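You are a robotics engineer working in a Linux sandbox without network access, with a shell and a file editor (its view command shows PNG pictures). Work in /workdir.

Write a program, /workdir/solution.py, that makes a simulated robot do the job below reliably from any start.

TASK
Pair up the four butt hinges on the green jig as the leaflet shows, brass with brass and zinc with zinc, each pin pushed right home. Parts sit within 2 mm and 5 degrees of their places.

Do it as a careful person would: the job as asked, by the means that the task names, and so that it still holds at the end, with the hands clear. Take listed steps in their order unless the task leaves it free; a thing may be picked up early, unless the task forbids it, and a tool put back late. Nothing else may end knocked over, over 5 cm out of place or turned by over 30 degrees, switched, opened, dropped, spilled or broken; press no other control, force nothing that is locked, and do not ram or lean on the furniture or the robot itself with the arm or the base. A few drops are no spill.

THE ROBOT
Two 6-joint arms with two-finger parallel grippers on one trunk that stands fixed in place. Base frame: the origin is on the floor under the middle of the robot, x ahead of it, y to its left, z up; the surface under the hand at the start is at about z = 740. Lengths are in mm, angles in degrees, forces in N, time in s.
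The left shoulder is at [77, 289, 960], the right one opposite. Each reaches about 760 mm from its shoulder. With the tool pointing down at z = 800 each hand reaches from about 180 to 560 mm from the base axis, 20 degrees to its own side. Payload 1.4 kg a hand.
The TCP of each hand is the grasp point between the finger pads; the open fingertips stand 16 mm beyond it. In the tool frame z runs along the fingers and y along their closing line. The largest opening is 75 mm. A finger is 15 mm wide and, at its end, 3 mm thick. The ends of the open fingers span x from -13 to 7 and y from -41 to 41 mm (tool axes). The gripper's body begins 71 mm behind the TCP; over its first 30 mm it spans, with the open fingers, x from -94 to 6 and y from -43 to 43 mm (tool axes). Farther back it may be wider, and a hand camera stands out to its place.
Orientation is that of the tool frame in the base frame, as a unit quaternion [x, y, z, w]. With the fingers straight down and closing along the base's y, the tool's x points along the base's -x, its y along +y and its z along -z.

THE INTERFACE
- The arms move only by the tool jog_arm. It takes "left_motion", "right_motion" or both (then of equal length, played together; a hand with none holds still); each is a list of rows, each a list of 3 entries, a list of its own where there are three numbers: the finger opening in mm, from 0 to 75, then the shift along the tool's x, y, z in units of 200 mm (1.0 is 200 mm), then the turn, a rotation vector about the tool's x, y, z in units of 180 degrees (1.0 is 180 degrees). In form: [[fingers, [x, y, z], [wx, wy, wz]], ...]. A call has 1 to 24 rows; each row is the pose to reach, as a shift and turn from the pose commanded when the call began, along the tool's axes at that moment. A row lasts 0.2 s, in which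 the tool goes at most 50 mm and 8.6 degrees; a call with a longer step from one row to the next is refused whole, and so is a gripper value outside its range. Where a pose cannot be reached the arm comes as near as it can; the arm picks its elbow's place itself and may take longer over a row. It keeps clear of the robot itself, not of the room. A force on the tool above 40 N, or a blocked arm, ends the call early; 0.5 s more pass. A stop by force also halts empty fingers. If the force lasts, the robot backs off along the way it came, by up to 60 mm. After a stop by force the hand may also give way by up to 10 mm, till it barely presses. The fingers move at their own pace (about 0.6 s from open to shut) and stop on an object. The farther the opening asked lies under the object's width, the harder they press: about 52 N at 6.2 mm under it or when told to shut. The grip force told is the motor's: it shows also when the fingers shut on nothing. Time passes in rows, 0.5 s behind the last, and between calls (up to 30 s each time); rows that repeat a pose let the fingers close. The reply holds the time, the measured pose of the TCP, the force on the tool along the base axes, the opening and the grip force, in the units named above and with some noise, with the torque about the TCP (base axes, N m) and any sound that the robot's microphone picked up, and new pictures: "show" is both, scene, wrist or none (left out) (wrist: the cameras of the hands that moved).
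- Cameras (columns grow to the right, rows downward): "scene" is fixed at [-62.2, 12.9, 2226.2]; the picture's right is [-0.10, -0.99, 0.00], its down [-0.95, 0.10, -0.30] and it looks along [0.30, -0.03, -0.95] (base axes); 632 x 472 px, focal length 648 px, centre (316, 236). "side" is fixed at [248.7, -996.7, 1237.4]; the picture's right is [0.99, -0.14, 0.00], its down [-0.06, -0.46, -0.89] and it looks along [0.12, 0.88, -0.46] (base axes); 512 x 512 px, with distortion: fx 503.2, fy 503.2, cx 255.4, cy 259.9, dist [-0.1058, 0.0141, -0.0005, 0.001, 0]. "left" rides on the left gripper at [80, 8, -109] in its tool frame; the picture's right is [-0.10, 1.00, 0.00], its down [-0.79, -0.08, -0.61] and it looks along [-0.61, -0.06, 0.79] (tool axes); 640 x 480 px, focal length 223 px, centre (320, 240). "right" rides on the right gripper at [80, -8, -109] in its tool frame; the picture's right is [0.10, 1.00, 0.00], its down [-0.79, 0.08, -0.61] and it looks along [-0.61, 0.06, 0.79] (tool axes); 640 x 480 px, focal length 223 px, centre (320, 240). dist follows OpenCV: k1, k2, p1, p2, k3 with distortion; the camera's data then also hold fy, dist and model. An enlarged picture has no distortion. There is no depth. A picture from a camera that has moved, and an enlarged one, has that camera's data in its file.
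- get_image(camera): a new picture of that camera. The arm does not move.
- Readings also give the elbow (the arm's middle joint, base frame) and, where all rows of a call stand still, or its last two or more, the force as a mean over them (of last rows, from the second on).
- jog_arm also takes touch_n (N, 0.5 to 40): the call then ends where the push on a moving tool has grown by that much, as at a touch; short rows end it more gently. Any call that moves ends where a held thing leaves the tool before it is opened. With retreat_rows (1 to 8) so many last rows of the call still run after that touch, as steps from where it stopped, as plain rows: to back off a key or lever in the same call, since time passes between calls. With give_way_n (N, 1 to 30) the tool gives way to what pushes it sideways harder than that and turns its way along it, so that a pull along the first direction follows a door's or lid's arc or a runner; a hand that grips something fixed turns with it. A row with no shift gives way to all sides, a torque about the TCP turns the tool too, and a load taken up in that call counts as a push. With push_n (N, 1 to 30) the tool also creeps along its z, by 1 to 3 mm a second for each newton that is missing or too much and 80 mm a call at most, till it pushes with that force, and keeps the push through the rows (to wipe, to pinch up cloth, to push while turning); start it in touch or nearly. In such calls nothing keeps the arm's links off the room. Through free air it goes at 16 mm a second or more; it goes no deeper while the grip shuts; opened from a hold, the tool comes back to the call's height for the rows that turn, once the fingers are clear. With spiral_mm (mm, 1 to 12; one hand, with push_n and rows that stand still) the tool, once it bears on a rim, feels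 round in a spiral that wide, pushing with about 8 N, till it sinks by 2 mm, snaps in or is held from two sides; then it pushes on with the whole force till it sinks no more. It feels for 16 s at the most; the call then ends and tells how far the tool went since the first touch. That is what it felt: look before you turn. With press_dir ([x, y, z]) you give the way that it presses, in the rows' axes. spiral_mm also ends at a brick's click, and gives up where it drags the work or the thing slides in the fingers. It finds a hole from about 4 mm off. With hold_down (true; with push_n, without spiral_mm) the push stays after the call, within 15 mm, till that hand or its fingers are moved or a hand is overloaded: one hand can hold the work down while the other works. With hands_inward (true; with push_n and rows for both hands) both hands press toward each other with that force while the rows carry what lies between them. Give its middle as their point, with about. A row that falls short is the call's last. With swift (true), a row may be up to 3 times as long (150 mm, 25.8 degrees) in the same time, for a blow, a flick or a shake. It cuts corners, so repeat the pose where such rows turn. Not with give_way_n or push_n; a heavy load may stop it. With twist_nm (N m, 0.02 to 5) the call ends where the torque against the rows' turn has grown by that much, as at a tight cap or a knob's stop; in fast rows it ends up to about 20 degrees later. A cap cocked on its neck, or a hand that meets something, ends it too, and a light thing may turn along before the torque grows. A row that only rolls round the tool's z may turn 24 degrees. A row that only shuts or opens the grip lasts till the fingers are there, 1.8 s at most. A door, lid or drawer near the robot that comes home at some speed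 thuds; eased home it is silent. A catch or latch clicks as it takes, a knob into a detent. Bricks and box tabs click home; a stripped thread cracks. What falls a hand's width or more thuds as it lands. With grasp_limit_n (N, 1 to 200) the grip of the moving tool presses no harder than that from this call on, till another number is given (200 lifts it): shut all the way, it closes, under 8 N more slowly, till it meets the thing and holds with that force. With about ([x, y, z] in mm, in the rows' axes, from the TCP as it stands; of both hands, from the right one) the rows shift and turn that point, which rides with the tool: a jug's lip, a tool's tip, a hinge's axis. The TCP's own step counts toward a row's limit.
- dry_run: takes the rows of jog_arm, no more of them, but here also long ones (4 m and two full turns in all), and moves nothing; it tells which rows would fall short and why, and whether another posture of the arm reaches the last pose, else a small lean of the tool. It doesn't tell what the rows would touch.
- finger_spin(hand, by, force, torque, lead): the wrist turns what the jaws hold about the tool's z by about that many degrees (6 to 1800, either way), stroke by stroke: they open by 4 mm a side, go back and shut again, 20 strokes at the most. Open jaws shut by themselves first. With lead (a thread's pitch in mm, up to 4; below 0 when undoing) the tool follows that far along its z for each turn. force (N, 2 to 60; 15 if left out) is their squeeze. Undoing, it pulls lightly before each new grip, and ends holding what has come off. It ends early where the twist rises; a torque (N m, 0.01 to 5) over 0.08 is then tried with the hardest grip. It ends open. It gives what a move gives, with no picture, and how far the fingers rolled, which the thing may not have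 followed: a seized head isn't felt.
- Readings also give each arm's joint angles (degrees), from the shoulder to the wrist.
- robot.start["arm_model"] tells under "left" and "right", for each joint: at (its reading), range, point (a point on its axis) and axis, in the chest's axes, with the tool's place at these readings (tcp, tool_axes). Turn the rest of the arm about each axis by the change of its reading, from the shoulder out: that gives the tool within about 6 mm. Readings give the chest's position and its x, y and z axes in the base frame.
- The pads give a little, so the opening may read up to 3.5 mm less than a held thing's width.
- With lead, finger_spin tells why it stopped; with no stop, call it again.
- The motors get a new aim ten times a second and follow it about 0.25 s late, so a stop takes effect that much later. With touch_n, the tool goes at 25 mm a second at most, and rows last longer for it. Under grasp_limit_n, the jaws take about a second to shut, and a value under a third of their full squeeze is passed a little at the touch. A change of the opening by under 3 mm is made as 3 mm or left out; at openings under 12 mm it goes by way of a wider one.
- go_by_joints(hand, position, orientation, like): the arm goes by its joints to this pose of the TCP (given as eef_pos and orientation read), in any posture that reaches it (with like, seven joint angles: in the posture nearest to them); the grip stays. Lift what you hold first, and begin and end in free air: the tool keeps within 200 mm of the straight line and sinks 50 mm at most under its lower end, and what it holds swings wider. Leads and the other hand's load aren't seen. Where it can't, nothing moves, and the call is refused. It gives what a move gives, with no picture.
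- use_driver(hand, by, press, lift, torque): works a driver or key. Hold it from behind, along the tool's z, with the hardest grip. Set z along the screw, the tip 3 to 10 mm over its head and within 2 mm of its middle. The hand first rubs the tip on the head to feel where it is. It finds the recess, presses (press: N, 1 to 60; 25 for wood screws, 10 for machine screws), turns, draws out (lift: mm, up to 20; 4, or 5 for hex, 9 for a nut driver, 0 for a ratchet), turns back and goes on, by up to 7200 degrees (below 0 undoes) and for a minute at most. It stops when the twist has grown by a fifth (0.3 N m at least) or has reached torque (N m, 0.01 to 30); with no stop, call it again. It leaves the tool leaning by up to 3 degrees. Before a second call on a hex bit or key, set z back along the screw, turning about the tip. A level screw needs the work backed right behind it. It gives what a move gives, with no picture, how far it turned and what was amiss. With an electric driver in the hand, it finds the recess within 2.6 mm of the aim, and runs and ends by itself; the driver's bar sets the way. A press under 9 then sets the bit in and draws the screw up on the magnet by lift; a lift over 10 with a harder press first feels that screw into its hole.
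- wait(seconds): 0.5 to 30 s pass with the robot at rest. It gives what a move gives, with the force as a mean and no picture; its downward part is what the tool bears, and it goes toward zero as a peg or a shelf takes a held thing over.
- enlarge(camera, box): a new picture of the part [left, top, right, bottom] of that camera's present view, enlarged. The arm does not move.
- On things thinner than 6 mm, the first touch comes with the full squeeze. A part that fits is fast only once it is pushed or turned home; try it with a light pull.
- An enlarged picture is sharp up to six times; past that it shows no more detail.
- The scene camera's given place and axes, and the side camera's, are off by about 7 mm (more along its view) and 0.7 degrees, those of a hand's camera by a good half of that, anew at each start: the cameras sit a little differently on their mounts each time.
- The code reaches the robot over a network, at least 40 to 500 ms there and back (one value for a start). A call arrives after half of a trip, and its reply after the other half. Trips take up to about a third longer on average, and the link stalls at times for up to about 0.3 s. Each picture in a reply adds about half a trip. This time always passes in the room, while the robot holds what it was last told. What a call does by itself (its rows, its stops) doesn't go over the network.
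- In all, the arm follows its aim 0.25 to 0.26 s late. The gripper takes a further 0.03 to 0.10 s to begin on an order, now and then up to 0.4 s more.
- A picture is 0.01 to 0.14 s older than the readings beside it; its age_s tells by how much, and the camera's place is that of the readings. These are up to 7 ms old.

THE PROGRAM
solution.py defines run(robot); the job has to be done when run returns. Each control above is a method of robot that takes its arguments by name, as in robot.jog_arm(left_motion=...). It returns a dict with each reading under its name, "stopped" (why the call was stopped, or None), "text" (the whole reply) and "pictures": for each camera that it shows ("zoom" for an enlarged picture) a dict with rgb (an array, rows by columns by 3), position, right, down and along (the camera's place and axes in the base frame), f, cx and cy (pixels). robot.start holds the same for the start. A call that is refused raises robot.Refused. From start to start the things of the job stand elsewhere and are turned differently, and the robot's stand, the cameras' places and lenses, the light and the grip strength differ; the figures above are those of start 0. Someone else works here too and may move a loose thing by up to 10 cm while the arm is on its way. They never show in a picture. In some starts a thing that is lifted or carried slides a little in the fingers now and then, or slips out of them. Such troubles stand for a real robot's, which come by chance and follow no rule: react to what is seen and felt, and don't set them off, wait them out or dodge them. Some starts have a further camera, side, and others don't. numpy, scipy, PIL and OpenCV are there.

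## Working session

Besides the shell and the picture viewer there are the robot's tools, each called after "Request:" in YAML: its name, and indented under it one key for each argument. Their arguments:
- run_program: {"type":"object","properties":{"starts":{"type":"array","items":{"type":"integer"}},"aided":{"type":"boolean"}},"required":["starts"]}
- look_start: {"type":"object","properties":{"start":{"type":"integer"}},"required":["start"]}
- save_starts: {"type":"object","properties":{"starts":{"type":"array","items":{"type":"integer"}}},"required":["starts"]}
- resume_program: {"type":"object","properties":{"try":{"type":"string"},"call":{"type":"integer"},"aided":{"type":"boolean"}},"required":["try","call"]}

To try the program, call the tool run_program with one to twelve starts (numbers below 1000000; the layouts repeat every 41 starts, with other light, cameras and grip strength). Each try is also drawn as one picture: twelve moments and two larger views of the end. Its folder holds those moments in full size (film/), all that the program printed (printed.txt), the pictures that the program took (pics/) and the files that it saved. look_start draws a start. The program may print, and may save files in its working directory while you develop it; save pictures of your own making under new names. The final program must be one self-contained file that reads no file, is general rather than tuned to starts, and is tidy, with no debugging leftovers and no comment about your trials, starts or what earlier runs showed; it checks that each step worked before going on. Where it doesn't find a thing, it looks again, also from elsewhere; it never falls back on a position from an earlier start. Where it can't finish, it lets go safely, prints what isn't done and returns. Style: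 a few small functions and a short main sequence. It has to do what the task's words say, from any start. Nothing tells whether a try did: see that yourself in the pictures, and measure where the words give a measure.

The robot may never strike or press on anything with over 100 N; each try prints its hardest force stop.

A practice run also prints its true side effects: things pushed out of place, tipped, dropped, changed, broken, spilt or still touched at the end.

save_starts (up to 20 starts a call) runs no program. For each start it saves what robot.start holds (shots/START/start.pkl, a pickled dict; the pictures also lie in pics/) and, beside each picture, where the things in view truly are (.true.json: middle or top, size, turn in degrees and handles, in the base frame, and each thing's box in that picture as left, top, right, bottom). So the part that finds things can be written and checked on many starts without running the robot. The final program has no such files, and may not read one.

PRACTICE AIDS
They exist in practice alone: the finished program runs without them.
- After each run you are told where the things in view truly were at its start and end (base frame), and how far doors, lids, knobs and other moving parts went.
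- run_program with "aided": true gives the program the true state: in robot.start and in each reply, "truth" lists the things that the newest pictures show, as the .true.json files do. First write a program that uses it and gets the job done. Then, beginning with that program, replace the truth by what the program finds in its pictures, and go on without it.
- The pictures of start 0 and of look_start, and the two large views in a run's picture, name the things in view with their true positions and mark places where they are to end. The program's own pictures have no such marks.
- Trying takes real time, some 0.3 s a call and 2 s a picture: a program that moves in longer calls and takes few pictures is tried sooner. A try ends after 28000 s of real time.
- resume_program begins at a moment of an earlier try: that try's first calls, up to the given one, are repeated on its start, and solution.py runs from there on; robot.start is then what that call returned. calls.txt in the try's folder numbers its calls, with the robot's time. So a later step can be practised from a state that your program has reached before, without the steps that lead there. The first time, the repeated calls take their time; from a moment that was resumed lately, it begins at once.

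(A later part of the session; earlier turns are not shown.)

```bash
cd /workdir && cat parts/a_geometry.py parts/b_vision.py
```

```text
"""Pair four butt hinges on the jig: two-knuckle leaves, one-knuckle leaves, then pins.

The parts are found in the scene camera's picture. Near them, models of their edges are fitted to
the hand camera's pictures, and the hand is steered by what it sees, not by the arm's readings.

Lengths are in mm, angles in degrees, and a pose is a 4x4 matrix. A leaf's frame, like the jig's,
has x along the hinge's axis (away from the robot) and its origin under the middle of that axis.
A pin's frame has x toward its tip and its origin on the axis, at the head's shoulder.
"""
from collections import namedtuple
from itertools import product

import cv2
import numpy as np
from numpy.linalg import inv, norm
from scipy.spatial import ConvexHull
from scipy.spatial.transform import Rotation

TABLE = 740.0            # height of the bench
JIG_HEIGHT = 30.0
STATION_PITCH = 106.4
PEG_HEIGHT = 5.6
HALF_LENGTH = 38.0       # of a leaf
PLATE = 2.8              # thickness of a leaf
KNUCKLE = 7.2            # radius of a knuckle, and height of the hinge's axis
PIN_LENGTH = 75.0        # from the shoulder to the tip
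PIN_HEAD = 15.6
REST_HEIGHT = 26.0       # of a pin's axis on its rest
FINGERTIP = 16.0         # how far the fingers stand beyond the TCP
HOLES = {"two": [(26, 36.1), (-26, 36.1), (0, 25.1)], "one": [(26, -25.1), (-26, -25.1), (0, -36.1)]}
KNUCKLES = {"two": [(13.0, 38.0), (-38.0, -13.0)], "one": [(-12.5, 12.5)]}


class Trouble(Exception):
    """A step did not work."""


# ---------------------------------------------------------------- poses

def frame(x=0.0, y=0.0, z=0.0, yaw=0.0, pitch=0.0, roll=0.0):
    return rigid(Rotation.from_euler("ZYX", [yaw, pitch, roll], degrees=True).as_matrix(), (x, y, z))


def rigid(rotation, position):
    pose = np.eye(4)
    pose[:3, :3], pose[:3, 3] = rotation, position
    return pose


def spin(vector):
    """The rotation matrix of a rotation vector in radians."""
    return Rotation.from_rotvec(vector).as_matrix()


def turn_of(pose):
    return Rotation.from_matrix(pose[..., :3, :3]).as_rotvec(degrees=True)


def yaw_of(pose):
    return np.degrees(np.arctan2(pose[1, 0], pose[0, 0]))


def apply(pose, points):
    return np.asarray(points, float) @ pose[:3, :3].T + pose[:3, 3]


def apart(a, b):
    """The distance between two poses, seen from above."""
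    return norm(a[:2, 3] - b[:2, 3])


# ---------------------------------------------------------------- shapes

def line(a, b, step=2.0, face=(0, 0, 0)):
    """Edge samples: rows of point, tangent and the normal of a face that has to be in view."""
    a, b = np.array(a, float), np.array(b, float)
    count = max(2, int(norm(b - a) / step))
    points = a + (np.arange(count)[:, None] + 0.5) / count * (b - a)
    return np.hstack([points, np.tile(np.r_[(b - a) / norm(b - a), face], (count, 1))])


def loop(corners, face=(0, 0, 0)):
    return np.vstack([line(a, b, 3.0, face) for a, b in zip(corners, np.roll(corners, 1, 0))])


def ring(centre, radius, axis, count, face=(0, 0)):
    """Edge samples of a circle about a frame's axis; face has an axial and a radial part."""
    along, u, v = np.roll(np.eye(3), -axis, 0)
    angle = np.arange(count)[:, None] * 2 * np.pi / count
    out = np.cos(angle) * u + np.sin(angle) * v
    return np.hstack([centre + radius * out, np.cross(along, out), face[0] * along + face[1] * out])


def hull(points):
    """A convex solid, as its planes."""
    return np.unique(ConvexHull(points).equations.round(4), axis=0)


def block(*spans):
    return hull(list(product(*spans)))


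def barrel(x0, x1, z, radius):
    return hull(np.vstack([ring((x, 0, z), radius, 0, 16)[:, :3] for x in (x0, x1)]))


class Shape:
    """Sharp edges, cylinders (whose outline depends on the view) and solids that hide them."""

    def __init__(self, edges=(), rods=(), solids=()):
        self.edges, self.rods, self.solids = np.vstack([np.zeros((0, 9)), *edges]), list(rods), list(solids)

    def __add__(self, other):
        return Shape([self.edges, other.edges], self.rods + other.rods, self.solids + other.solids)

    def at(self, pose):
        edges = (self.edges.reshape(-1, 3) @ pose[:3, :3].T).reshape(-1, 9)
        edges[:, :3] += pose[:3, 3]
        rods = [(apply(pose, a), apply(pose, b), radius) for a, b, radius in self.rods]
        return Shape([edges], rods, [planes @ inv(pose) for planes in self.solids])

    def contains(self, points, margin=0.0):
        inside = [(points @ p[:, :3].T + p[:, 3] < margin).all(-1) for p in self.solids]
        return np.any([np.zeros(points.shape[:-1], bool)] + inside, 0)

    def hides(self, points, eye, margin):
        hidden = np.zeros(len(points), bool)
        for planes in self.solids:
            near, far = (p @ planes[:, :3].T + planes[:, 3] - margin for p in (eye, points))
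            cut = near / np.where(near == far, 1e-9, near - far)
            enter = np.where(near > 0, np.where(far < 0, cut, 2), 0).max(1)
            hidden |= enter < np.where((near <= 0) & (far > 0), cut, 1).min(1)
        return hidden

    def outline(self, eye):
        """The edge samples that can be seen from the eye."""
        edges = [self.edges]
        for a, b, radius in self.rods:
            along = np.subtract(b, a) / norm(np.subtract(b, a))
            toward = eye - a - along * (along @ (eye - a))
            cos = min(radius / norm(toward), 1.0)
            for sin in (np.sqrt(1 - cos ** 2), -np.sqrt(1 - cos ** 2)):
                side = radius / norm(toward) * (cos * toward + sin * np.cross(along, toward))
                edges.append(line(a + side, b + side))
        edges = np.vstack(edges)
        edges = edges[((eye - edges[:, :3]) * edges[:, 6:]).sum(1) >= 0]
        return edges[~self.hides(edges[:, :3], eye, -0.3)]


def leaf_shape(kind):
    side = 1 if kind == "two" else -1
    inner, outer, top, end = 8.5 * side, 46.1 * side, PLATE - 0.6, HALF_LENGTH
    edges = [line((1 - end, outer, top), (end - 1, outer, top))]
    edges += [line((x, inner + side, top), (x, outer - side, top)) for x in (-end, end)]
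    for x0, x1 in KNUCKLES["one" if kind == "two" else "two"]:
        edges.append(line((x0 + 1, inner, top), (x1 - 1, inner, top)))
    for x, y in HOLES[kind]:
        edges += [ring((x, y, PLATE), 4.0, 2, 20), ring((x, y, PLATE - 1.45), 2.7, 2, 16, (0.7, -0.72))]
    rods, solids = [], [block((-end, end), (inner, outer), (0, PLATE - 1.3))]
    for x0, x1 in KNUCKLES[kind]:
        rods.append(((x0 + 1, 0, KNUCKLE), (x1 - 1, 0, KNUCKLE), KNUCKLE + 0.1))
        solids.append(barrel(x0 + 0.7, x1 - 0.7, KNUCKLE, KNUCKLE))
        for x, out in ((x0, -1), (x1, 1)):
            edges += [ring((x - 0.7 * out, 0, KNUCKLE), KNUCKLE + 0.1, 0, 24, (0, 1)),
                      ring((x, 0, KNUCKLE), KNUCKLE - 0.6, 0, 24, (out, 0))]
    return Shape(edges, rods, solids)


def pin_shape():
    edges = [ring((-PIN_HEAD, 0, 0), 4.0, 0, 20), ring((-12.5, 0, 0), 7.0, 0, 32),
             ring((0, 0, 0), 7.0, 0, 32), ring((PIN_LENGTH - 0.4, 0, 0), 2.3, 0, 16, (1, 1))]
    rods = [((-12.5, 0, 0), (0, 0, 0), 7.0), ((1, 0, 0), (70, 0, 0), 4.0)]
    return Shape(edges, rods, [barrel(-PIN_HEAD, 0, 0, 4), barrel(-12.5, 0, 0, 7), barrel(0, 70, 0, 4)])


def station(number):
    """A hinge's place in the jig's frame, counted from the left."""
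    return frame(y=(1.5 - number) * STATION_PITCH)


def jig_shape():
    front, fence, back, top, end = -38.0, 42.4, 53.9, 13.2, 212.7
    edges = [line((x, -end, z), (x, end, z), 4) for x, z in ((front, 0), (fence, top), (back, top))]
    for y in (-end, end):
        edges += [line((front, y, 0), (fence, y, 0)), line((fence, y, top), (back, y, top))]
    rods = []
    for middle in (station(number)[1, 3] for number in range(4)):
        label = [(front, middle + y, z) for y, z in ((-30.4, -4), (30.4, -4), (30.4, -22), (-30.4, -22))]
        edges.append(loop(label, (-1, 0, 0)))
        for x, y in np.add(HOLES["two"][:2] + HOLES["one"][:2], (0, middle)):
            edges += [ring((x, y, 3.9), 2.6, 2, 20, (0.7, 0.7)), ring((x, y, PEG_HEIGHT), 1.07, 2, 8),
                      ring((x, y, 0), 2.6, 2, 16, (0, 1))]
            rods.append(((x, y, 0), (x, y, 3.9), 2.6))
    solids = [block((front, back), (-end, end), (-JIG_HEIGHT, 0)), block((fence, back), (-end, end), (0, top))]
    return Shape(edges, rods, solids)


def rest_shape():
    """The wooden rest that holds two pins, with its origin on the bench."""
    edges, solids = [], []
    for x0, x1, top in ((-40, 40, 6), (-23, -13, REST_HEIGHT), (19, 29, REST_HEIGHT)):
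        edges.append(loop([(x0, -50, top), (x1, -50, top), (x1, 50, top), (x0, 50, top)]))
        solids.append(block((x0, x1), (-50, 50), (0, top)))
    return Shape(edges, (), solids)


def finger_shape(gap):
    """Both fingers and the gripper's body, in the tool's frame."""
    edges, solids = [], [block((-94, 12), (-50, 50), (-110, -56))]
    for side in (1, -1):
        def at(x, thickness, z):
            return x, side * (gap / 2 + thickness), z
        edges += [line(at(6, 2.8, 15), at(6, 7.4, -10.9), 1.5), line(at(6, 7.4, -10.9), at(6, 12.1, -22), 1.5),
                  line(at(6, 0.4, 16), at(6, 1.6, 16), 0.3), line(at(4, 0, 16), at(-4, 0, 16), 1),
                  line(at(-9.2, 0, 14), at(-27.3, 0.7, -8), 1.5)]
        root = [at(6, 0, -58), at(-75, 0, -58), at(-27, 0, -9), at(6, 0, -11), at(6, 7.4, -11)]
        solids += [hull(root + [at(6, 26, -58), at(6, 25, -48), at(-70, 8, -58)]),
                   hull(root[2:] + [at(x, thickness, 16) for x in (6, -7) for thickness in (0, 2.7)])]
    return Shape(edges, (), solids)


SHAPES = {"two": leaf_shape("two"), "one": leaf_shape("one"), "pin": pin_shape()}
JIG = jig_shape()
REST = rest_shape()
ON_REST = [frame(-35.2, y, REST_HEIGHT) for y in (25, -25)]
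NOTHING = Shape()


# ---------------------------------------------------------------- seeing

LOOSE = (10, 10, 10, 5, 5, 5)        # how far a fit may stray from its guess: mm along, degrees about x, y, z
LEVEL = (10, 10, 20, 0.1, 0.1, 5)
FLAT = (10, 10, 0.1, 0.1, 0.1, 5)
SHIFTED = (10, 10, 10, 0.3, 0.3, 0.3)


def camera_pose(picture):
    axes = np.array([picture["right"], picture["down"], picture["along"]]).T
    return rigid(Rotation.from_matrix(axes).as_matrix(), picture["position"])


def lens_of(picture):
    f = picture["f"]
    return np.array([[f, 0, picture["cx"] - 0.5], [0, f, picture["cy"] - 0.5], [0, 0, 1]])


def project(lens, points):
    return points[:, :2] / np.maximum(points[:, 2:], 1) * lens[0, 0] + lens[:2, 2]


def slopes(image):
    return cv2.Sobel(image, -1, 1, 0) / 8, cv2.Sobel(image, -1, 0, 1) / 8


class View:
    """A picture, with the pose of its camera and what is known to stand in the way."""

    def __init__(self, picture, pose, screen=NOTHING):
        self.rgb, self.lens, self.pose, self.screen = picture["rgb"], lens_of(picture), pose, screen
        self.image = cv2.GaussianBlur(16 * np.sqrt(self.rgb.astype(np.float32) + 10), (0, 0), 0.9)
        self.slopes = slopes(self.image)

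    def pixels(self, pose, points):
        return project(self.lens, apply(inv(self.pose) @ pose, points))

    def visible(self, shape, pose, screen):
        """The shape's edge samples that this picture should show."""
        edges = shape.outline((inv(pose) @ self.pose)[:3, 3])
        pixels = self.pixels(pose, edges[:, :3])
        edges = edges[((pixels > 2) & (pixels < np.array(self.rgb.shape[1::-1]) - 3)).all(1)]
        return edges[~(self.screen + screen).hides(apply(pose, edges[:, :3]), self.pose[:3, 3], 0.8)]

    def nearest_edges(self, pose, edges, reach):
        """For each sample: the picture's edge within reach (pixels), its normal and its weight."""
        pixels = self.pixels(pose, edges[:, :3])
        along = self.pixels(pose, edges[:, :3] + 0.1 * edges[:, 3:6]) - pixels
        along /= norm(along, axis=1, keepdims=True) + 1e-9
        normal = along[:, ::-1] * (-1, 1)
        steps = np.arange(-reach, reach + 0.01, 0.5)
        grid = (pixels[:, None] + steps[:, None] * normal[:, None]).astype(np.float32)
        slope = np.stack([cv2.remap(s, grid, None, cv2.INTER_CUBIC) for s in self.slopes], -1)
        across, lengthwise = (norm(np.einsum("nsck,nk->nsc", slope, d), axis=2) for d in (normal, along))
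        before, here, after = across[:, :-2], across[:, 1:-1], across[:, 2:]
        peak = (here >= before) & (here > after) & (here > 2 * lengthwise[:, 1:-1]) & (here > 1.5)
        strength = peak * here / (here + 5)
        best = np.arange(len(edges)), (strength * np.exp(-2 * (steps[1:-1] / reach) ** 2)).argmax(1)
        fine = 0.25 * (before - after)[best] / np.minimum((before - 2 * here + after)[best], -1e-6)
        offset = steps[1:-1][best[1]] + np.clip(fine, -0.5, 0.5)
        return pixels + offset[:, None] * normal, normal, strength[best]

    def fit(self, shape, guess, stray=LOOSE, screen=NOTHING, reaches=(4, 3, 2, 1.5, 1, 0.8, 0.8)):
        """The pose that lays the shape on the picture's edges, and the share of its edges found."""
        pose, stiffness = guess, np.r_[np.ones(3), np.full(3, 57.3)] / stray
        for reach in reaches:
            edges = self.visible(shape, pose, screen)
            if len(edges) < 20:
                return guess, 0.0
            points = edges[:, :3]
            scale = self.lens[0, 0] / np.median(apply(inv(self.pose) @ pose, points)[:, 2])
            reach = max(reach * scale, 2.5)
            found, normal, strength = self.nearest_edges(pose, edges, reach)
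            for _ in range(4):
                seen = inv(self.pose) @ pose
                near = apply(seen, points)
                miss = ((project(self.lens, near) - found) * normal).sum(1)
                pull = np.c_[normal, -(normal * near[:, :2]).sum(1) / near[:, 2]]
                pull = (pull * self.lens[0, 0] / near[:, 2:]) @ seen[:3, :3]
                slope = np.c_[pull, np.cross(points, pull)]
                weighted = slope.T * strength / ((reach / 4) ** 2 + miss ** 2) / 4
                moved = inv(guess) @ pose
                drift = np.r_[moved[:3, 3], np.radians(turn_of(moved))]
                step = -np.linalg.solve(weighted @ slope + np.diag(stiffness ** 2),
                                        weighted @ miss + stiffness ** 2 * drift)
                pose = pose @ rigid(spin(step[3:]), step[:3])
        return pose, float(np.mean((strength > 0) * np.exp(-(miss / 1.2) ** 2)))

    def best(self, shape, starts, stray=LOOSE, screen=NOTHING):
        return max((self.fit(shape, start, stray, screen) for start in starts), key=lambda fit: fit[1])

    def directions(self, plane, half, cell):
        """The picture's edge directions (as doubled angles) on a square of a frame's x-y plane."""
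        to_plane = np.array([[cell / 2, 0, -half], [0, cell / 2, -half], [0, 0, 0], [0, 0, 1]])
        size = 2 * int(2 * half / cell) + 1
        flat = cv2.warpPerspective(self.image, self.lens @ (inv(self.pose) @ plane)[:3] @ to_plane, (size, size),
                                   flags=cv2.INTER_LINEAR | cv2.WARP_INVERSE_MAP, borderMode=cv2.BORDER_REPLICATE)
        dx, dy = slopes(cv2.pyrDown(flat))
        field = np.dstack([(dx * dx - dy * dy).sum(2), (2 * dx * dy).sum(2)])
        return cv2.GaussianBlur(field / ((dx * dx + dy * dy).sum(2)[..., None] + 16), (0, 0), 0.8)

    def search(self, shape, guess, span, yaws, count, screen=NOTHING, cell=1.0):
        """The likeliest poses of a shape, shifted by up to span and turned in its own x-y plane."""
        eye = (inv(guess) @ self.pose)[:3, 3]
        shadows = []
        for yaw in yaws:
            turned = shape.at(frame(yaw=yaw))
            edges = turned.outline(eye) if span > 60 else self.visible(turned, guess, screen)
            ends = np.stack([edges[:, :3], edges[:, :3] + 0.1 * edges[:, 3:6]])
            ends = (eye + (ends - eye) * eye[2] / (eye[2] - ends[..., 2:]))[..., :2]
            shadows.append((ends[0] / cell, 2 * np.arctan2(*(ends[1] - ends[0]).T[::-1]) + np.pi))
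        size = int(max(np.abs(points).max(initial=0) for points, _ in shadows)) + 2
        shifts = int(span / cell)
        field = self.directions(guess, (shifts + size) * cell, cell)
        scores = []
        for points, angle in shadows:
            template = np.zeros((2 * size + 1, 2 * size + 1, 2), np.float32)
            np.add.at(template, tuple(np.rint(points + size).astype(int).T[::-1]), np.c_[np.cos(angle), np.sin(angle)])
            scores.append(cv2.matchTemplate(field, template, cv2.TM_CCORR) / max(len(points), 20))
        best, which, poses = np.max(scores, 0), np.argmax(scores, 0), []
        for _ in range(count):
            row, column = np.unravel_index(best.argmax(), best.shape)
            poses.append(guess @ frame((column - shifts) * cell, (row - shifts) * cell, yaw=yaws[which[row, column]]))
            cv2.circle(best, (int(column), int(row)), int(max(3, span / 30) / cell), -1, -1)
        return poses

    def find(self, shape, guess, span=0, yaws=(0,), stray=LOOSE, screen=NOTHING):
        """The best fit near a guess, and its score."""
        pose, score = self.fit(shape, guess, stray, screen)
        if score > 0.64 and shape is not SHAPES["pin"]:
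            return pose, score
        if span:
            pose, _ = self.best(shape, [pose] + self.search(shape, guess, span, yaws, 3, screen), stray, screen)
        sight = (inv(pose) @ self.pose)[:3, 3]
        nudges = [(0, 0, 0), (3, 0, 0), (-3, 0, 0), (0, 3, 0), (0, -3, 0)]
        nudges += [depth * sight / norm(sight) for depth in (-6, 6) if stray[2] > 1]
        return self.best(shape, [pose @ frame(*nudge) for nudge in nudges], stray, screen)

    def metal(self, kind, pose):
        """Tell brass from zinc by the colour of a part."""
        side = 1 if kind == "two" else -1
        spots = [(x, 0, 4) for x in range(-10, 60, 4)] if kind == "pin" else [
            (x, side * y, PLATE) for x in range(-32, 33, 8) for y in (14, 30, 42)]
        grid = self.pixels(pose, spots).astype(np.float32)[None]
        red, _, blue = np.median(cv2.remap(self.rgb, grid, None, cv2.INTER_LINEAR)[0], 0)
        return "brass" if red - blue > 0.12 * (red + blue) else "zinc"


def enlarged(robot, camera, pose, points):
    """An enlarged picture round some points, from a camera that stands at this pose."""
    whole = robot.start["pictures"][camera]
    size = np.array(whole["rgb"].shape[1::-1], float)
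    pixels = np.clip(project(lens_of(whole), apply(inv(pose), points)), 0, size)
    half = size / 2 * np.clip((np.ptp(pixels, axis=0) / size).max(), 1 / 6, 0.99)
    centre = np.clip((pixels.min(0) + pixels.max(0)) / 2, half, size - half)
    box = [int(round(value)) for value in (*(centre - half), *(centre + half))]
    return robot.enlarge(camera=camera, box=box)["pictures"]["zoom"]


def patch(pose, dx, dy):
    """The corners of a rectangle round a pose."""
    return apply(pose, list(product((-dx, dx), (-dy, dy), (0,))))
```

```bash
cd /workdir && cat parts/c_arm.py parts/d_bench.py
```

```text
# ---------------------------------------------------------------- moving

JOINTS = [0, 1, 3, 4, 5, 6]                                   # the readings that belong to real joints
STIFFNESS = np.array([80, 80, 80, 15, 10, 10]) * 1000.0       # N mm per radian
FRICTION = np.radians([0.33, 0.9, 0.5, 0.35, 0.45, 0.5])      # how far each joint's aim leads before it slips
MARGIN = np.radians([[5, -5], [8, -5], [24, -8], [5, -8], [15, -15], [8, -8]])
DOWN = frame(pitch=180)                                       # fingers down, closing along y


class Arm:
    """One arm. Its poses are the readings, corrected by the errors that its camera has seen."""

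    def __init__(self, robot, side):
        self.robot, self.side, self.sign = robot, side, 1 if side == "left" else -1
        model, chest = robot.start["arm_model"][side], np.array(robot.start["chest position"])
        self.zero, self.limits = (np.radians(model[key])[JOINTS] for key in ("at", "range"))
        self.axes, self.pivots = np.array(model["axis"])[JOINTS], np.array(model["point"])[JOINTS] + chest
        self.axes /= norm(self.axes, axis=1, keepdims=True)
        self.tool = rigid(Rotation.from_matrix(np.array(model["tool_axes"]).T).as_matrix(), model["tcp"] + chest)
        self.twist = np.zeros(3)        # how far the wrist's joints truly stand from their readings
        self.opening = 75.0
        self.read(robot.start)
        self.mount = inv(self.pose) @ camera_pose(robot.start["pictures"][side])
        self.aim, self.lead = self.joints, np.zeros(6)

    def forward(self, joints):
        """The tool's poses and Jacobians for rows of joint angles."""
        joints = np.atleast_2d(joints)
        pose, axes, pivots = np.tile(np.eye(4), (len(joints), 1, 1)), [], []
        for axis, pivot, angle in zip(self.axes, self.pivots, (joints - self.zero).T):
            axes.append(pose[:, :3, :3] @ axis)
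            pivots.append(pose[:, :3, :3] @ pivot + pose[:, :3, 3])
            step = np.tile(np.eye(4), (len(joints), 1, 1))
            step[:, :3, :3] = spin(angle[:, None] * axis)
            step[:, :3, 3] = pivot - step[:, :3, :3] @ pivot
            pose = pose @ step
        pose = pose @ self.tool
        return pose, np.concatenate([np.cross(axes, pose[:, :3, 3] - pivots), axes], 2).transpose(1, 2, 0)

    def corrected(self, poses, jacobians):
        poses = poses.copy()
        poses[:, :3, :3] = spin(jacobians[:, 3:, 3:] @ self.twist) @ poses[:, :3, :3]
        return poses

    def solve(self, goals, correct=True):
        """Joint angles for some poses, and which of the poses are within easy reach."""
        goals = np.reshape(goals, (-1, 4, 4))
        joints = np.tile(np.radians([0, 40, 85, 50, 90, 0]), (len(goals), 1))
        for _ in range(18):
            poses, jacobians = self.forward(joints)
            poses = self.corrected(poses, jacobians) if correct else poses
            turn = turn_of(goals[:, :3, :3] @ poses[:, :3, :3].transpose(0, 2, 1))
            miss = np.c_[goals[:, :3, 3] - poses[:, :3, 3], np.radians(turn)]
            step = np.linalg.solve(jacobians + 1e-6 * np.eye(6), miss[..., None])[..., 0]
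            joints += step / np.maximum(1, np.abs(step).max(1, keepdims=True) / 0.5)
            joints[:, :5] = np.clip(joints[:, :5], *self.limits[:5].T)
            joints[:, 5] = (joints[:, 5] + np.pi) % (2 * np.pi) - np.pi
        low, high = (self.limits + MARGIN).T
        return joints, (norm(miss, axis=1) < 0.1) & ((joints > low) & (joints < high)).all(1)

    def read(self, reply):
        self.reply = reply
        read = rigid(Rotation.from_quat(reply[self.side + "_orientation"]).as_matrix(), reply[self.side + "_eef_pos"])
        self.gap = reply[self.side + "_finger_gap"]
        self.joints = self.solve(read, correct=False)[0][0]
        self.pose = self.corrected(read[None], self.forward(self.joints)[1])[0]

    def true_up(self, turn):
        """Take in that the hand truly stands turned by this much; return the change of its pose."""
        before = self.pose
        self.twist += np.linalg.solve(self.forward(self.joints)[1][0, 3:, 3:], turn)
        self.read(self.reply)
        return self.pose @ inv(before)

    def play(self, aims, straighten=0.0):
        """Send the motors' aim through rows of joint angles; False if the arm was stopped."""
        start, path = self.forward(self.aim + self.lead)[0][0], self.forward(aims)[0]
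        path[:, :3, 3] += straighten
        for first in range(0, len(path), 24):
            steps = inv(start) @ path[first:first + 24]
            rows = [[self.opening, list(step[:3, 3] / 200), list(turn_of(step) / 180)] for step in steps]
            self.read(self.robot.jog_arm(**{self.side + "_motion": rows}))
            if self.reply["stopped"]:
                self.aim, self.lead = self.joints, np.zeros(6)
                return False
            start = start @ steps[-1]
        return True

    def move(self, goal, speed=40.0, force=(0, 0, 0), shake=0.0):
        """Go straight to a pose, at up to speed mm a row, and bear on what is there with a force.

        A dying shake frees the joints from their friction, and lets parts slip home.
        """
        end = self.solve(goal)[0][0]
        end = end + self.forward(end)[1][0, :3].T @ force / STIFFNESS
        lead = np.where(np.abs(end - self.aim) > FRICTION, np.sign(end - self.aim) * FRICTION, self.lead)
        ends = self.forward([self.aim, end])[0][:, :3, 3]
        count = int(max(norm(ends[1] - ends[0]) / speed, np.degrees(norm(end - self.aim)) / 5)) + 1
        share = np.minimum(np.arange(1, count + (9 if shake else 1)) / count, 1)[:, None]
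        aims = self.aim + share * (end - self.aim)
        straighten = ends[0] + share * (ends[1] - ends[0]) - self.forward(aims)[0][:, :3, 3]
        left = np.arange(len(share))[::-1, None]
        swing = shake * (left < 9) * left / 8 * (-1) ** left * FRICTION
        if not self.play(aims + lead + swing, straighten):
            return False
        self.aim, self.lead = end, lead
        return True

    def approach(self, goal, way):
        """Come to a pose with each joint moving as it will when the tool goes on along a way.

        Friction then acts the same each time, so that a miss, once seen, can be taken out.
        """
        end = self.solve(goal)[0][0]
        rate = np.linalg.solve(self.forward(end)[1][0], np.r_[way, 0, 0, 0])
        lead = np.sign(rate + 0.0003) * FRICTION
        left = np.r_[1, np.linspace(1, 0, 8) ** 2][:, None]
        aims = end + lead - left * (2.5 * lead + np.sign(lead) * np.radians(0.9) + 5 * rate)
        count = int(np.degrees(norm(aims[0] - self.aim - self.lead)) / 4) + 2
        if self.play(np.vstack([np.linspace(self.aim + self.lead, aims[0], count)[1:], aims])):
            self.aim, self.lead = self.joints, lead

    def rise(self, height, speed=15.0):
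        self.move(frame(z=max(0.0, height - self.pose[2, 3])) @ self.pose, speed)

    def travel(self, goal):
        """Go to a pose over the top of the things on the bench."""
        height = max(goal[2, 3], TABLE + 75)
        if self.pose[2, 3] < height - 15:
            self.rise(height)
        self.move(frame(z=height - goal[2, 3]) @ goal, 30.0)
        self.move(goal, 15.0)

    def grip(self, opening):
        self.opening = float(opening)
        self.play([self.aim + self.lead] * 3)

    def park(self):
        self.rise(TABLE + 130, 30)
        self.move(frame(150, 560 * self.sign, TABLE + 200, yaw=65 * self.sign) @ DOWN)

    def look(self, points):
        camera = self.pose @ self.mount
        return View(enlarged(self.robot, self.side, camera, points), camera, finger_shape(self.gap).at(self.pose))


# ---------------------------------------------------------------- the bench

MIDDLE = {"two": frame(y=19.5), "one": frame(y=-19.5), "pin": frame(30), "rest": frame()}
HOME = {"two": frame(), "one": frame(), "pin": frame(-HALF_LENGTH, 0, KNUCKLE)}       # in a station's frame
FULL_REST = REST + SHAPES["pin"].at(ON_REST[0]) + SHAPES["pin"].at(ON_REST[1])
TRUNK = Shape(solids=[block((-200, 172), (-440, 440), (TABLE, 870))])
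Part = namedtuple("Part", "kind pose score")


class Bench:
    """What is known of the work: the jig, the parts that sit on it, and the loose ones."""

    def __init__(self, robot):
        self.robot, self.camera = robot, camera_pose(robot.start["pictures"]["scene"])
        self.fitted, self.loose = set(), []
        guess = frame(490, 0, TABLE + JIG_HEIGHT)
        view = self.look(guess, 200, 400)
        starts = view.search(JIG, guess, 170, np.arange(-10, 11), 4, cell=2.0)
        self.jig, score = max((view.find(JIG, start, stray=LEVEL) for start in starts), key=lambda fit: fit[1])
        if score < 0.3:
            raise Trouble("the jig is not in sight")

    def look(self, pose, dx, dy):
        return View(enlarged(self.robot, "scene", self.camera, patch(pose, dx, dy)), self.camera)

    def work(self):
        """The jig with the parts on it, in its own frame."""
        return sum((SHAPES[kind].at(station(number) @ HOME[kind]) for kind, number in self.fitted), JIG)

    def survey(self, sign):
        """Find the leaves and the rest on one side of the bench."""
        area = frame(self.jig[0, 3], self.jig[1, 3] + 270 * sign, TABLE)
        view, found = self.look(area, 290, 330), []
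        for kind, shape in (("two", SHAPES["two"]), ("one", SHAPES["one"]), ("rest", FULL_REST)):
            for start in view.search(shape, area, 330, np.arange(0, 360, 6), 6, cell=2.0):
                found.append(Part(kind, *view.find(shape, start, stray=FLAT)))
        self.loose = []
        for part in sorted(found, key=lambda part: -part.score):
            if part.score > (0.35 if part.kind == "rest" else 0.5) and self.is_free(centre(part), 40, 0):
                self.loose.append(part)
        return view

    def is_free(self, spot, room, off_jig, but=None):
        x, y = apply(inv(self.jig), spot[:3, 3])[:2]
        return (abs(x - 8) > 46 + off_jig or abs(y) > 225 + off_jig) and all(
            apart(spot, centre(part)) > room + 20 * (part.kind == "rest") for part in self.loose if part is not but)

    def obstacles(self, part):
        others = [(FULL_REST if other.kind == "rest" else SHAPES[other.kind]).at(other.pose)
                  for other in self.loose if apart(centre(other), centre(part)) > 50]
        return sum(others, self.work().at(self.jig) + TRUNK)


def centre(part):
    return part.pose @ MIDDLE[part.kind]


def calibrate(arm, bench):
    """Over the jig, learn where the hand's camera sits and how the hand truly stands."""
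    spot = station(1.5 - 1.5 * arm.sign)
    arm.opening = 60.0
    arm.travel(bench.jig @ spot @ frame(-25, 0, 60, pitch=-20) @ DOWN)
    view = arm.look(apply(arm.pose, list(product((-30, 10), (-48, 48), (-25, 20)))))
    view.screen = NOTHING
    starts = [arm.pose @ frame(*shift) for shift in product((-10, -5, 0, 5, 10), (-7, 0, 7), (-8, 0, 8))]
    fingers, score = view.best(finger_shape(arm.gap), starts, SHIFTED)
    log("fingers", inv(arm.pose) @ fingers, score, view=view, items=[(finger_shape(arm.gap), fingers)])
    if score > 0.35:
        arm.mount = inv(fingers) @ arm.pose @ arm.mount
    view = arm.look(patch(bench.jig @ spot @ frame(y=-30 * arm.sign), 70, 120))
    guesses = [frame(z=dz) @ bench.jig for dz in (-12, 0, 12)]
    seen, score = max((view.find(JIG, guess, 45, range(-6, 7, 2)) for guess in guesses), key=lambda fit: fit[1])
    log("jig", seen, score, view=view, items=[(JIG, seen)])
    if score < 0.4:
        raise Trouble(f"the {arm.side} hand does not see the jig")
    arm.jig = arm.true_up(np.radians(turn_of(bench.jig @ inv(seen)))) @ seen
    arm.park()


# ---------------------------------------------------------------- planning a grasp

OPEN = 28.0                 # the fingers' opening round a knuckle or a pin's head
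HAND = np.array([(x, side * y, z) for side in (1, -1) for x, y, z in (
    (6, 17, 16), (-7, 17, 16), (6, 20, 3), (-17, 18, 3), (6, 22, -10), (-27, 20, -10), (6, 30, -28), (-45, 24, -28),
    (6, 40, -45), (-62, 30, -45), (12, 48, -62), (-94, 48, -62), (75, 20, -100), (105, 20, -115))])


def grasps(kind):
    """Ways to hold a part, as the tool's poses in its frame, and how awkward each is."""
    poses, costs = [], []
    spots = {"two": (24, -25), "one": (0,), "pin": (0,)}[kind]
    for spot, flip, tilt, roll in product(spots, (0, 180), range(-10, 45, 5), (0, 6, -6, 12, -12)):
        depth = 5.5 if kind == "pin" else KNUCKLE - PLATE - 8.5 * abs(np.sin(np.radians(roll)))
        inset = (depth - 6 * np.sin(np.radians(abs(tilt)))) / np.cos(np.radians(tilt))
        axis = frame(tilt / 6 - 12) if kind == "pin" else frame(spot, 0, KNUCKLE)
        poses.append(axis @ frame(roll=roll) @ frame(yaw=flip, pitch=-tilt) @ DOWN @ frame(z=inset - FINGERTIP))
        costs.append(((tilt - 15) / 12) ** 2 + (roll / 5) ** 2 + (spot * (flip - 90) > 0))
    return np.array(poses), np.array(costs)


def strain(arm, tools, obstacles=NOTHING):
    """How hard it is to come down to each of the tool's poses; infinite where it can't be done."""
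    joints, low = arm.solve(tools)
    high = arm.solve(frame(z=45) @ tools)[1]
    points = np.einsum("nij,kj->nki", tools[:, :3, :3], HAND) + tools[:, None, :3, 3]
    clear = ~obstacles.contains(points, 3.0).any(1)
    return np.where(low & high & clear, (np.maximum(0, 58 - np.degrees(joints[:, 2])) / 13) ** 2, np.inf)


def plan(arm, bench, part, home):
    """The best grasp on a part, and where to lay it: at its home (None), or first down on the bench."""
    holds, costs = grasps(part.kind)
    obstacles = bench.obstacles(part)
    taking, fitting = costs + strain(arm, part.pose @ holds, obstacles), strain(arm, home @ holds)
    direct = taking + fitting
    best = (direct.min(), holds[direct.argmin()], None)
    if part.kind != "pin" and best[0] > 5 + (costs + fitting).min():
        first, second = np.argsort(taking)[:12], np.argsort(costs + fitting)[:12]
        spots = [frame(*centre(part)[:3, 3])] + [
            frame(bench.jig[0, 3] + x, bench.jig[1, 3] + y * arm.sign, TABLE)
            for x in (-100, -140, -180, -50, 0) for y in range(80, 460, 40)]
        spots = [spot for spot in spots if spot[0, 3] > 285 and bench.is_free(spot, 92, 48, part)]
        for spot in sorted(spots, key=lambda spot: apart(spot, centre(part)))[:14]:
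            lays = np.array([spot @ frame(yaw=yaw) @ inv(MIDDLE[part.kind]) for yaw in range(0, 360, 20)])
            tools = (lays[:, None] @ holds[np.r_[first, second]]).reshape(-1, 4, 4)
            both = strain(arm, tools, obstacles).reshape(len(lays), 2, -1) + (taking[first], (costs + fitting)[second])
            total = both.min(2).sum(1) + 3 + apart(spot, centre(part)) / 100
            total += [(yaw_of(lay) / 120) ** 2 for lay in lays]
            if total.min() < best[0]:
                best = (total.min(), holds[first[both[total.argmin(), 0].argmin()]], lays[total.argmin()])
    if not np.isfinite(best[0]):
        raise Trouble("there is no way to grasp it")
    log("plan", best)
    return best[1:]
```

```bash
cd /workdir && cat parts/e_job.py dbg.py v.sh mont.py
```

```text
# ---------------------------------------------------------------- handling the parts

# For each part: where it waits before its home, which point has to hit, and how far that may be off.
ENTRY = {"two": (frame(z=10), frame(y=36), (1.1, 1.1, 3, 2, 2, 1.2)),
         "one": (frame(z=18), frame(), (0.7, 1.1, 3, 2, 2, 1.2)),
         "pin": (frame(-PIN_LENGTH - 4), frame(PIN_LENGTH), (3, 1.0, 1.0, 10, 1.5, 1.5))}


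def locate(arm, kind, guess, span):
    """Find a loose part with the hand's camera."""
    view = arm.look(patch(guess @ MIDDLE[kind], 42 + span, 32 + span))
    pose, score = view.find(SHAPES[kind], guess, span, (-6, -3, 0, 3, 6))
    log("locate", pose, score, view=view, items=[(SHAPES[kind], pose)])
    if score < 0.45:
        raise Trouble("the part is not where it was")
    return pose


def pick(arm, part, hold):
    """Take a part with this grasp and lift it; return its pose in the hand."""
    arm.opening = OPEN
    arm.travel(frame(z=45) @ part.pose @ hold)
    pose = locate(arm, part.kind, part.pose, 22)
    arm.approach(frame(z=18) @ pose @ hold, (0, 0, -1))
    pose = locate(arm, part.kind, pose, 6)
    arm.move(pose @ hold, 4.0, force=(0, 0, 0 if part.kind == "pin" else -0.7))
    log("down", inv(pose @ hold) @ arm.pose)
    arm.grip(0)
    log("gripped", arm.gap, inv(pose @ hold) @ arm.pose)
    arm.move(frame(z=55) @ pose @ hold, 8.0)
    return in_hand(arm, part.kind, inv(hold))


def in_hand(arm, kind, held, view=None):
    """The pose of the held part in the hand."""
    if not 6 < arm.gap < 16:
        raise Trouble("the part is not in the fingers")
    guess = arm.pose @ held
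    view = view or arm.look(patch(guess @ MIDDLE[kind], 50, 40))
    pose, score = view.find(SHAPES[kind], guess, 5, (-3, 0, 3))
    log("held", inv(guess) @ pose, score, view=view, items=[(SHAPES[kind], pose)])
    if score < 0.35:
        raise Trouble("the part does not sit right in the fingers")
    return inv(arm.pose) @ pose


def observe(arm, bench, kind, number, held, span=0):
    """From one picture: the part's home, and its pose in the hand."""
    spot = arm.jig @ station(number)
    view = arm.look(np.vstack([patch(spot, 55, 85), patch(arm.pose @ held, 20, 20)]))
    held = in_hand(arm, kind, held, view)
    screen = SHAPES[kind].at(arm.pose @ held)
    arm.jig, score = view.find(bench.work(), arm.jig, span, screen=screen)
    home = arm.jig @ station(number) @ HOME[kind]
    log("observe", inv(home) @ arm.pose @ held, score, arm.jig, view=view, items=[(bench.work(), arm.jig, screen), (SHAPES[kind], arm.pose @ held)])
    return home, held


def offset(a, b):
    """How far one pose of a part lies from another: mm along, and degrees about, its axes."""
    return np.abs(np.r_[(inv(a) @ b)[:3, 3], turn_of(inv(a) @ b)])


def steer(arm, bench, kind, number, held):
    """Bring the held part, by sight, to just before the place where it has to slip in."""
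    before, nose, allowed = ENTRY[kind]
    home, way = arm.jig @ station(number) @ HOME[kind], -before[:3, 3] / norm(before[:3, 3])
    for room in (7, 0, 0, 0, 0, 0, 0):
        arm.approach(home @ before @ frame(*-room * way) @ inv(held), way)
        home, held = observe(arm, bench, kind, number, held, 10)
        if not room and (offset(home @ before @ nose, arm.pose @ held @ nose) < allowed).all():
            break
    return home, held


def let_go(arm, height=45):
    arm.grip(OPEN - 4)
    arm.move(frame(z=height) @ arm.pose, 10.0)


def lay_down(arm, kind, held, pose):
    arm.travel(frame(z=30) @ pose @ inv(held))
    arm.move(pose @ inv(in_hand(arm, kind, held)), 4.0, force=(0, 0, -3.0))
    let_go(arm)


def seat_leaf(arm, bench, kind, number, held):
    """Lower a leaf onto its pegs."""
    arm.travel(arm.jig @ station(number) @ frame(z=35) @ inv(held))
    for _ in range(4):
        home, held = steer(arm, bench, kind, number, held)
        arm.move(home @ inv(held), 3.0, force=(0, 0, -1.5))
        home, held = observe(arm, bench, kind, number, held)
        if (offset(home, arm.pose @ held) < (1.2, 1.2, 1.5, 3, 3, 1.5)).all():
            return let_go(arm)
        arm.move(home @ frame(z=20) @ inv(held), 4.0)
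    raise Trouble("the leaf does not go onto its pegs")


def choose(bench, arm, kind, metal):
    view = bench.survey(arm.sign)
    log("survey", *[(part.kind, part.pose, round(part.score, 2)) for part in bench.loose])
    if kind == "pin":
        parts = []
        for rest in (part for part in bench.loose if part.kind == "rest"):
            view = bench.look(rest.pose, 70, 70)
            pose, score = view.find(FULL_REST, rest.pose, 16, (-3, 0, 3, 177, 180, 183), FLAT)
            log("rest", pose, score, view=view, items=[(FULL_REST, pose)])
            parts += [Part(kind, *view.find(SHAPES[kind], pose @ seat, stray=FLAT)) for seat in ON_REST if score > 0.4]
    else:
        parts = [part for part in bench.loose if part.kind == kind]
    log("parts", *[(part.pose, part.score, view.metal(kind, part.pose)) for part in parts])
    parts = [part for part in parts if part.score > 0.5 and view.metal(kind, part.pose) == metal]
    if not parts:
        raise Trouble("no such part is in sight")
    return min(parts, key=lambda part: apart(part.pose, bench.jig))


def fit_part(arm, bench, kind, number, metal):
    part = choose(bench, arm, kind, metal)
    for _ in range(3):
        hold, lay = plan(arm, bench, part, arm.jig @ station(number) @ HOME[kind])
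        held = pick(arm, part, hold)
        if lay is None:
            break
        lay_down(arm, kind, held, lay)
        bench.loose.remove(part)
        part = part._replace(pose=lay)
        bench.loose.append(part)
    (seat_pin if kind == "pin" else seat_leaf)(arm, bench, kind, number, held)
    bench.fitted.add((kind, number))
    arm.park()


def seat_pin(arm, bench, kind, number, held):
    arm.travel(arm.jig @ station(number) @ HOME[kind] @ frame(-PIN_LENGTH - 25) @ inv(held))
    for _ in range(4):
        home, held = steer(arm, bench, kind, number, held)
        arm.move(home @ frame(-PIN_LENGTH + 12) @ inv(held), 3.0)
        home, held = observe(arm, bench, kind, number, held)
        if offset(home, arm.pose @ held)[0] < PIN_LENGTH - 4:
            break
        arm.move(home @ frame(-PIN_LENGTH - 10) @ inv(held), 5.0)
    else:
        raise Trouble("the pin does not find the bore")
    for x, force in ((-45, 0), (-25, 0), (-10, 0), (0, 0), (0, 5), (0, 10), (0, 20)):
        arm.move(home @ frame(x) @ inv(held), 4.0, force=(force, 0, 0))
        home, held = observe(arm, bench, kind, number, held)
        log("push", x, force, arm.reply[arm.side + "_contact_force"])
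    arm.move(home @ inv(held), 10.0)
    let_go(arm)


def prepare(robot):
    arms = [Arm(robot, "left"), Arm(robot, "right")]
    for arm in arms:
        arm.park()
    bench = Bench(robot)
    for arm in arms:
        calibrate(arm, bench)
    shift = frame(*((arms[0].jig + arms[1].jig) / 2 - bench.jig)[:3, 3])
    bench.jig, bench.camera = shift @ bench.jig, shift @ bench.camera
    return arms, bench


def try_to_fit(arm, bench, kind, number, metal):
    for _ in range(4):
        try:
            return fit_part(arm, bench, kind, number, metal)
        except Trouble as trouble:
            print(f"{metal} {kind} for station {number + 1}: {trouble}")
            let_go(arm)
            arm.park()
import sys,pickle,json,numpy as np,cv2
import core
from core import *
np.set_printoptions(precision=1,suppress=True,linewidth=200)
def P(p): 
    e=Rotation.from_matrix(p[:3,:3]).as_euler('ZYX',degrees=True)
    return '(%.1f %.1f %.1f|y%.1f p%.1f r%.1f)'%(*p[:3,3],*e)
def draw(v,items,scale=1):
    im=v.rgb[...,::-1].copy()
    if scale!=1: im=cv2.resize(im,None,fx=scale,fy=scale,interpolation=cv2.INTER_CUBIC)
    cols=[(0,0,255),(255,0,255),(255,255,0),(0,255,0),(0,255,255)]
    for k,(shape,pose,screen) in enumerate(items):
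        e=v.visible(shape,pose,screen)
        for p in v.pixels(pose,e[:,:3]): cv2.circle(im,tuple(int(round(c)) for c in (p+.5)*scale-.5),1,cols[k%5],-1)
    return im
def truth(s,name):
    return [t for t in json.load(open(f'/workdir/shots/{s%41}/pics/000_scene.true.json'))['things'] if name in t['name']]
import time,os
STATE={'n':0,'t0':time.time(),'robot':None,'pics':True,'keep':True}
def fmt(x):
    if isinstance(x,np.ndarray) and x.shape==(4,4): return P(x)
    if isinstance(x,(tuple,list)): return '['+' '.join(fmt(y) for y in x)+']'
    if isinstance(x,(float,np.floating)): return '%.2f'%x
    return str(x)
def log(name,*a,view=None,items=()):
    tag=''
    if view is not None:
        STATE['n']+=1; tag='#%d'%STATE['n']
        items=[(i[0],i[1],i[2] if len(i)>2 else NOTHING) for i in items]
        if STATE['pics']: cv2.imwrite('v%03d.jpg'%STATE['n'],draw(view,items))
        if STATE['keep']: pickle.dump((name,cv2.imencode('.png',view.rgb)[1],view.lens,view.pose,view.screen,items),open('v%03d.pkl'%STATE['n'],'wb'))
    r=STATE['robot']
    print('%4.0f c%d'%(r.t,r.n) if r else '',name,tag,*[fmt(x) for x in a])
def loadview(f):
    name,png,lens,pose,screen,items=pickle.load(open(f,'rb'))
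    v=View(dict(rgb=cv2.imdecode(png,-1),f=lens[0,0],cx=lens[0,2]+.5,cy=lens[1,2]+.5),pose,screen); return name,v,items
core.log=log
class Spy:
    def __init__(s,robot): s.r=robot; s.t=0; s.n=0; STATE['robot']=s; sys.stdout=open('out.txt','w',buffering=1)
    def __getattr__(s,k):
        v=getattr(s.r,k)
        if k in('start','Refused'): return v
        def f(**kw):
            r=v(**kw); s.n+=1; s.t=r.get('time_s',s.t) or s.t
            if r.get('stopped'): print('   STOP',r['stopped'])
            return r
        return f
def loadpic(f):
    d=json.load(open(f[:-4]+'.json')); d['rgb']=cv2.imread(f)[...,::-1].copy(); return d
def save_state(arms,bench,robot,name='state.pkl'):
    pickle.dump(([(a.mount,a.twist,a.jig,a.aim,a.lead,a.opening) for a in arms],bench.jig,bench.camera,robot.start,bench.fitted,robot.n),open(name,'wb'))
def restore(robot,f):
    A,jig,cam,start,*more=pickle.load(open(f,'rb'))
    now=robot.start; robot.start=start
    arms=[Arm(robot,s) for s in('left','right')]
    for a,st in zip(arms,A):
        a.mount,a.twist,a.jig,a.aim,a.lead=st[:5]; a.opening=st[5] if len(st)>5 else 24.; a.read(now if 'left_eef_pos' in now else robot.wait(seconds=.5))
    b=Bench.__new__(Bench); b.robot,b.camera,b.jig,b.loose=robot,cam,jig,[]
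    b.fitted=more[0] if more else set(product(('two','one'),range(4)))
    return arms,b
#!/bin/sh
# v.sh rundir cols scale n1 n2 ...
d=$1; c=$2; s=$3; shift 3; f=""; for n in "$@"; do f="$f $(printf 'v%03d.jpg' $n)"; done
cd /workdir/runs/$d* && python3 /workdir/mont.py /workdir/m.png $c $s $f
import sys,cv2,numpy as np
def mont(files,out,cols=2,scale=1.0,label=True):
    ims=[cv2.imread(f) if isinstance(f,str) else f for f in files]
    h=max(i.shape[0] for i in ims); w=max(i.shape[1] for i in ims)
    rows=(len(ims)+cols-1)//cols
    M=np.zeros((rows*h,cols*w,3),np.uint8)
    for k,i in enumerate(ims):
        r,c=divmod(k,cols); M[r*h:r*h+i.shape[0],c*w:c*w+i.shape[1]]=i
        if label and isinstance(files[k],str): cv2.putText(M,files[k][-34:],(c*w+4,r*h+14),0,0.45,(0,255,255),1)
    if scale!=1: M=cv2.resize(M,None,fx=scale,fy=scale,interpolation=cv2.INTER_AREA if scale<1 else cv2.INTER_CUBIC)
    cv2.imwrite(out,M)
if __name__=='__main__':
    mont(sys.argv[4:],sys.argv[1],int(sys.argv[2]),float(sys.argv[3]))
```

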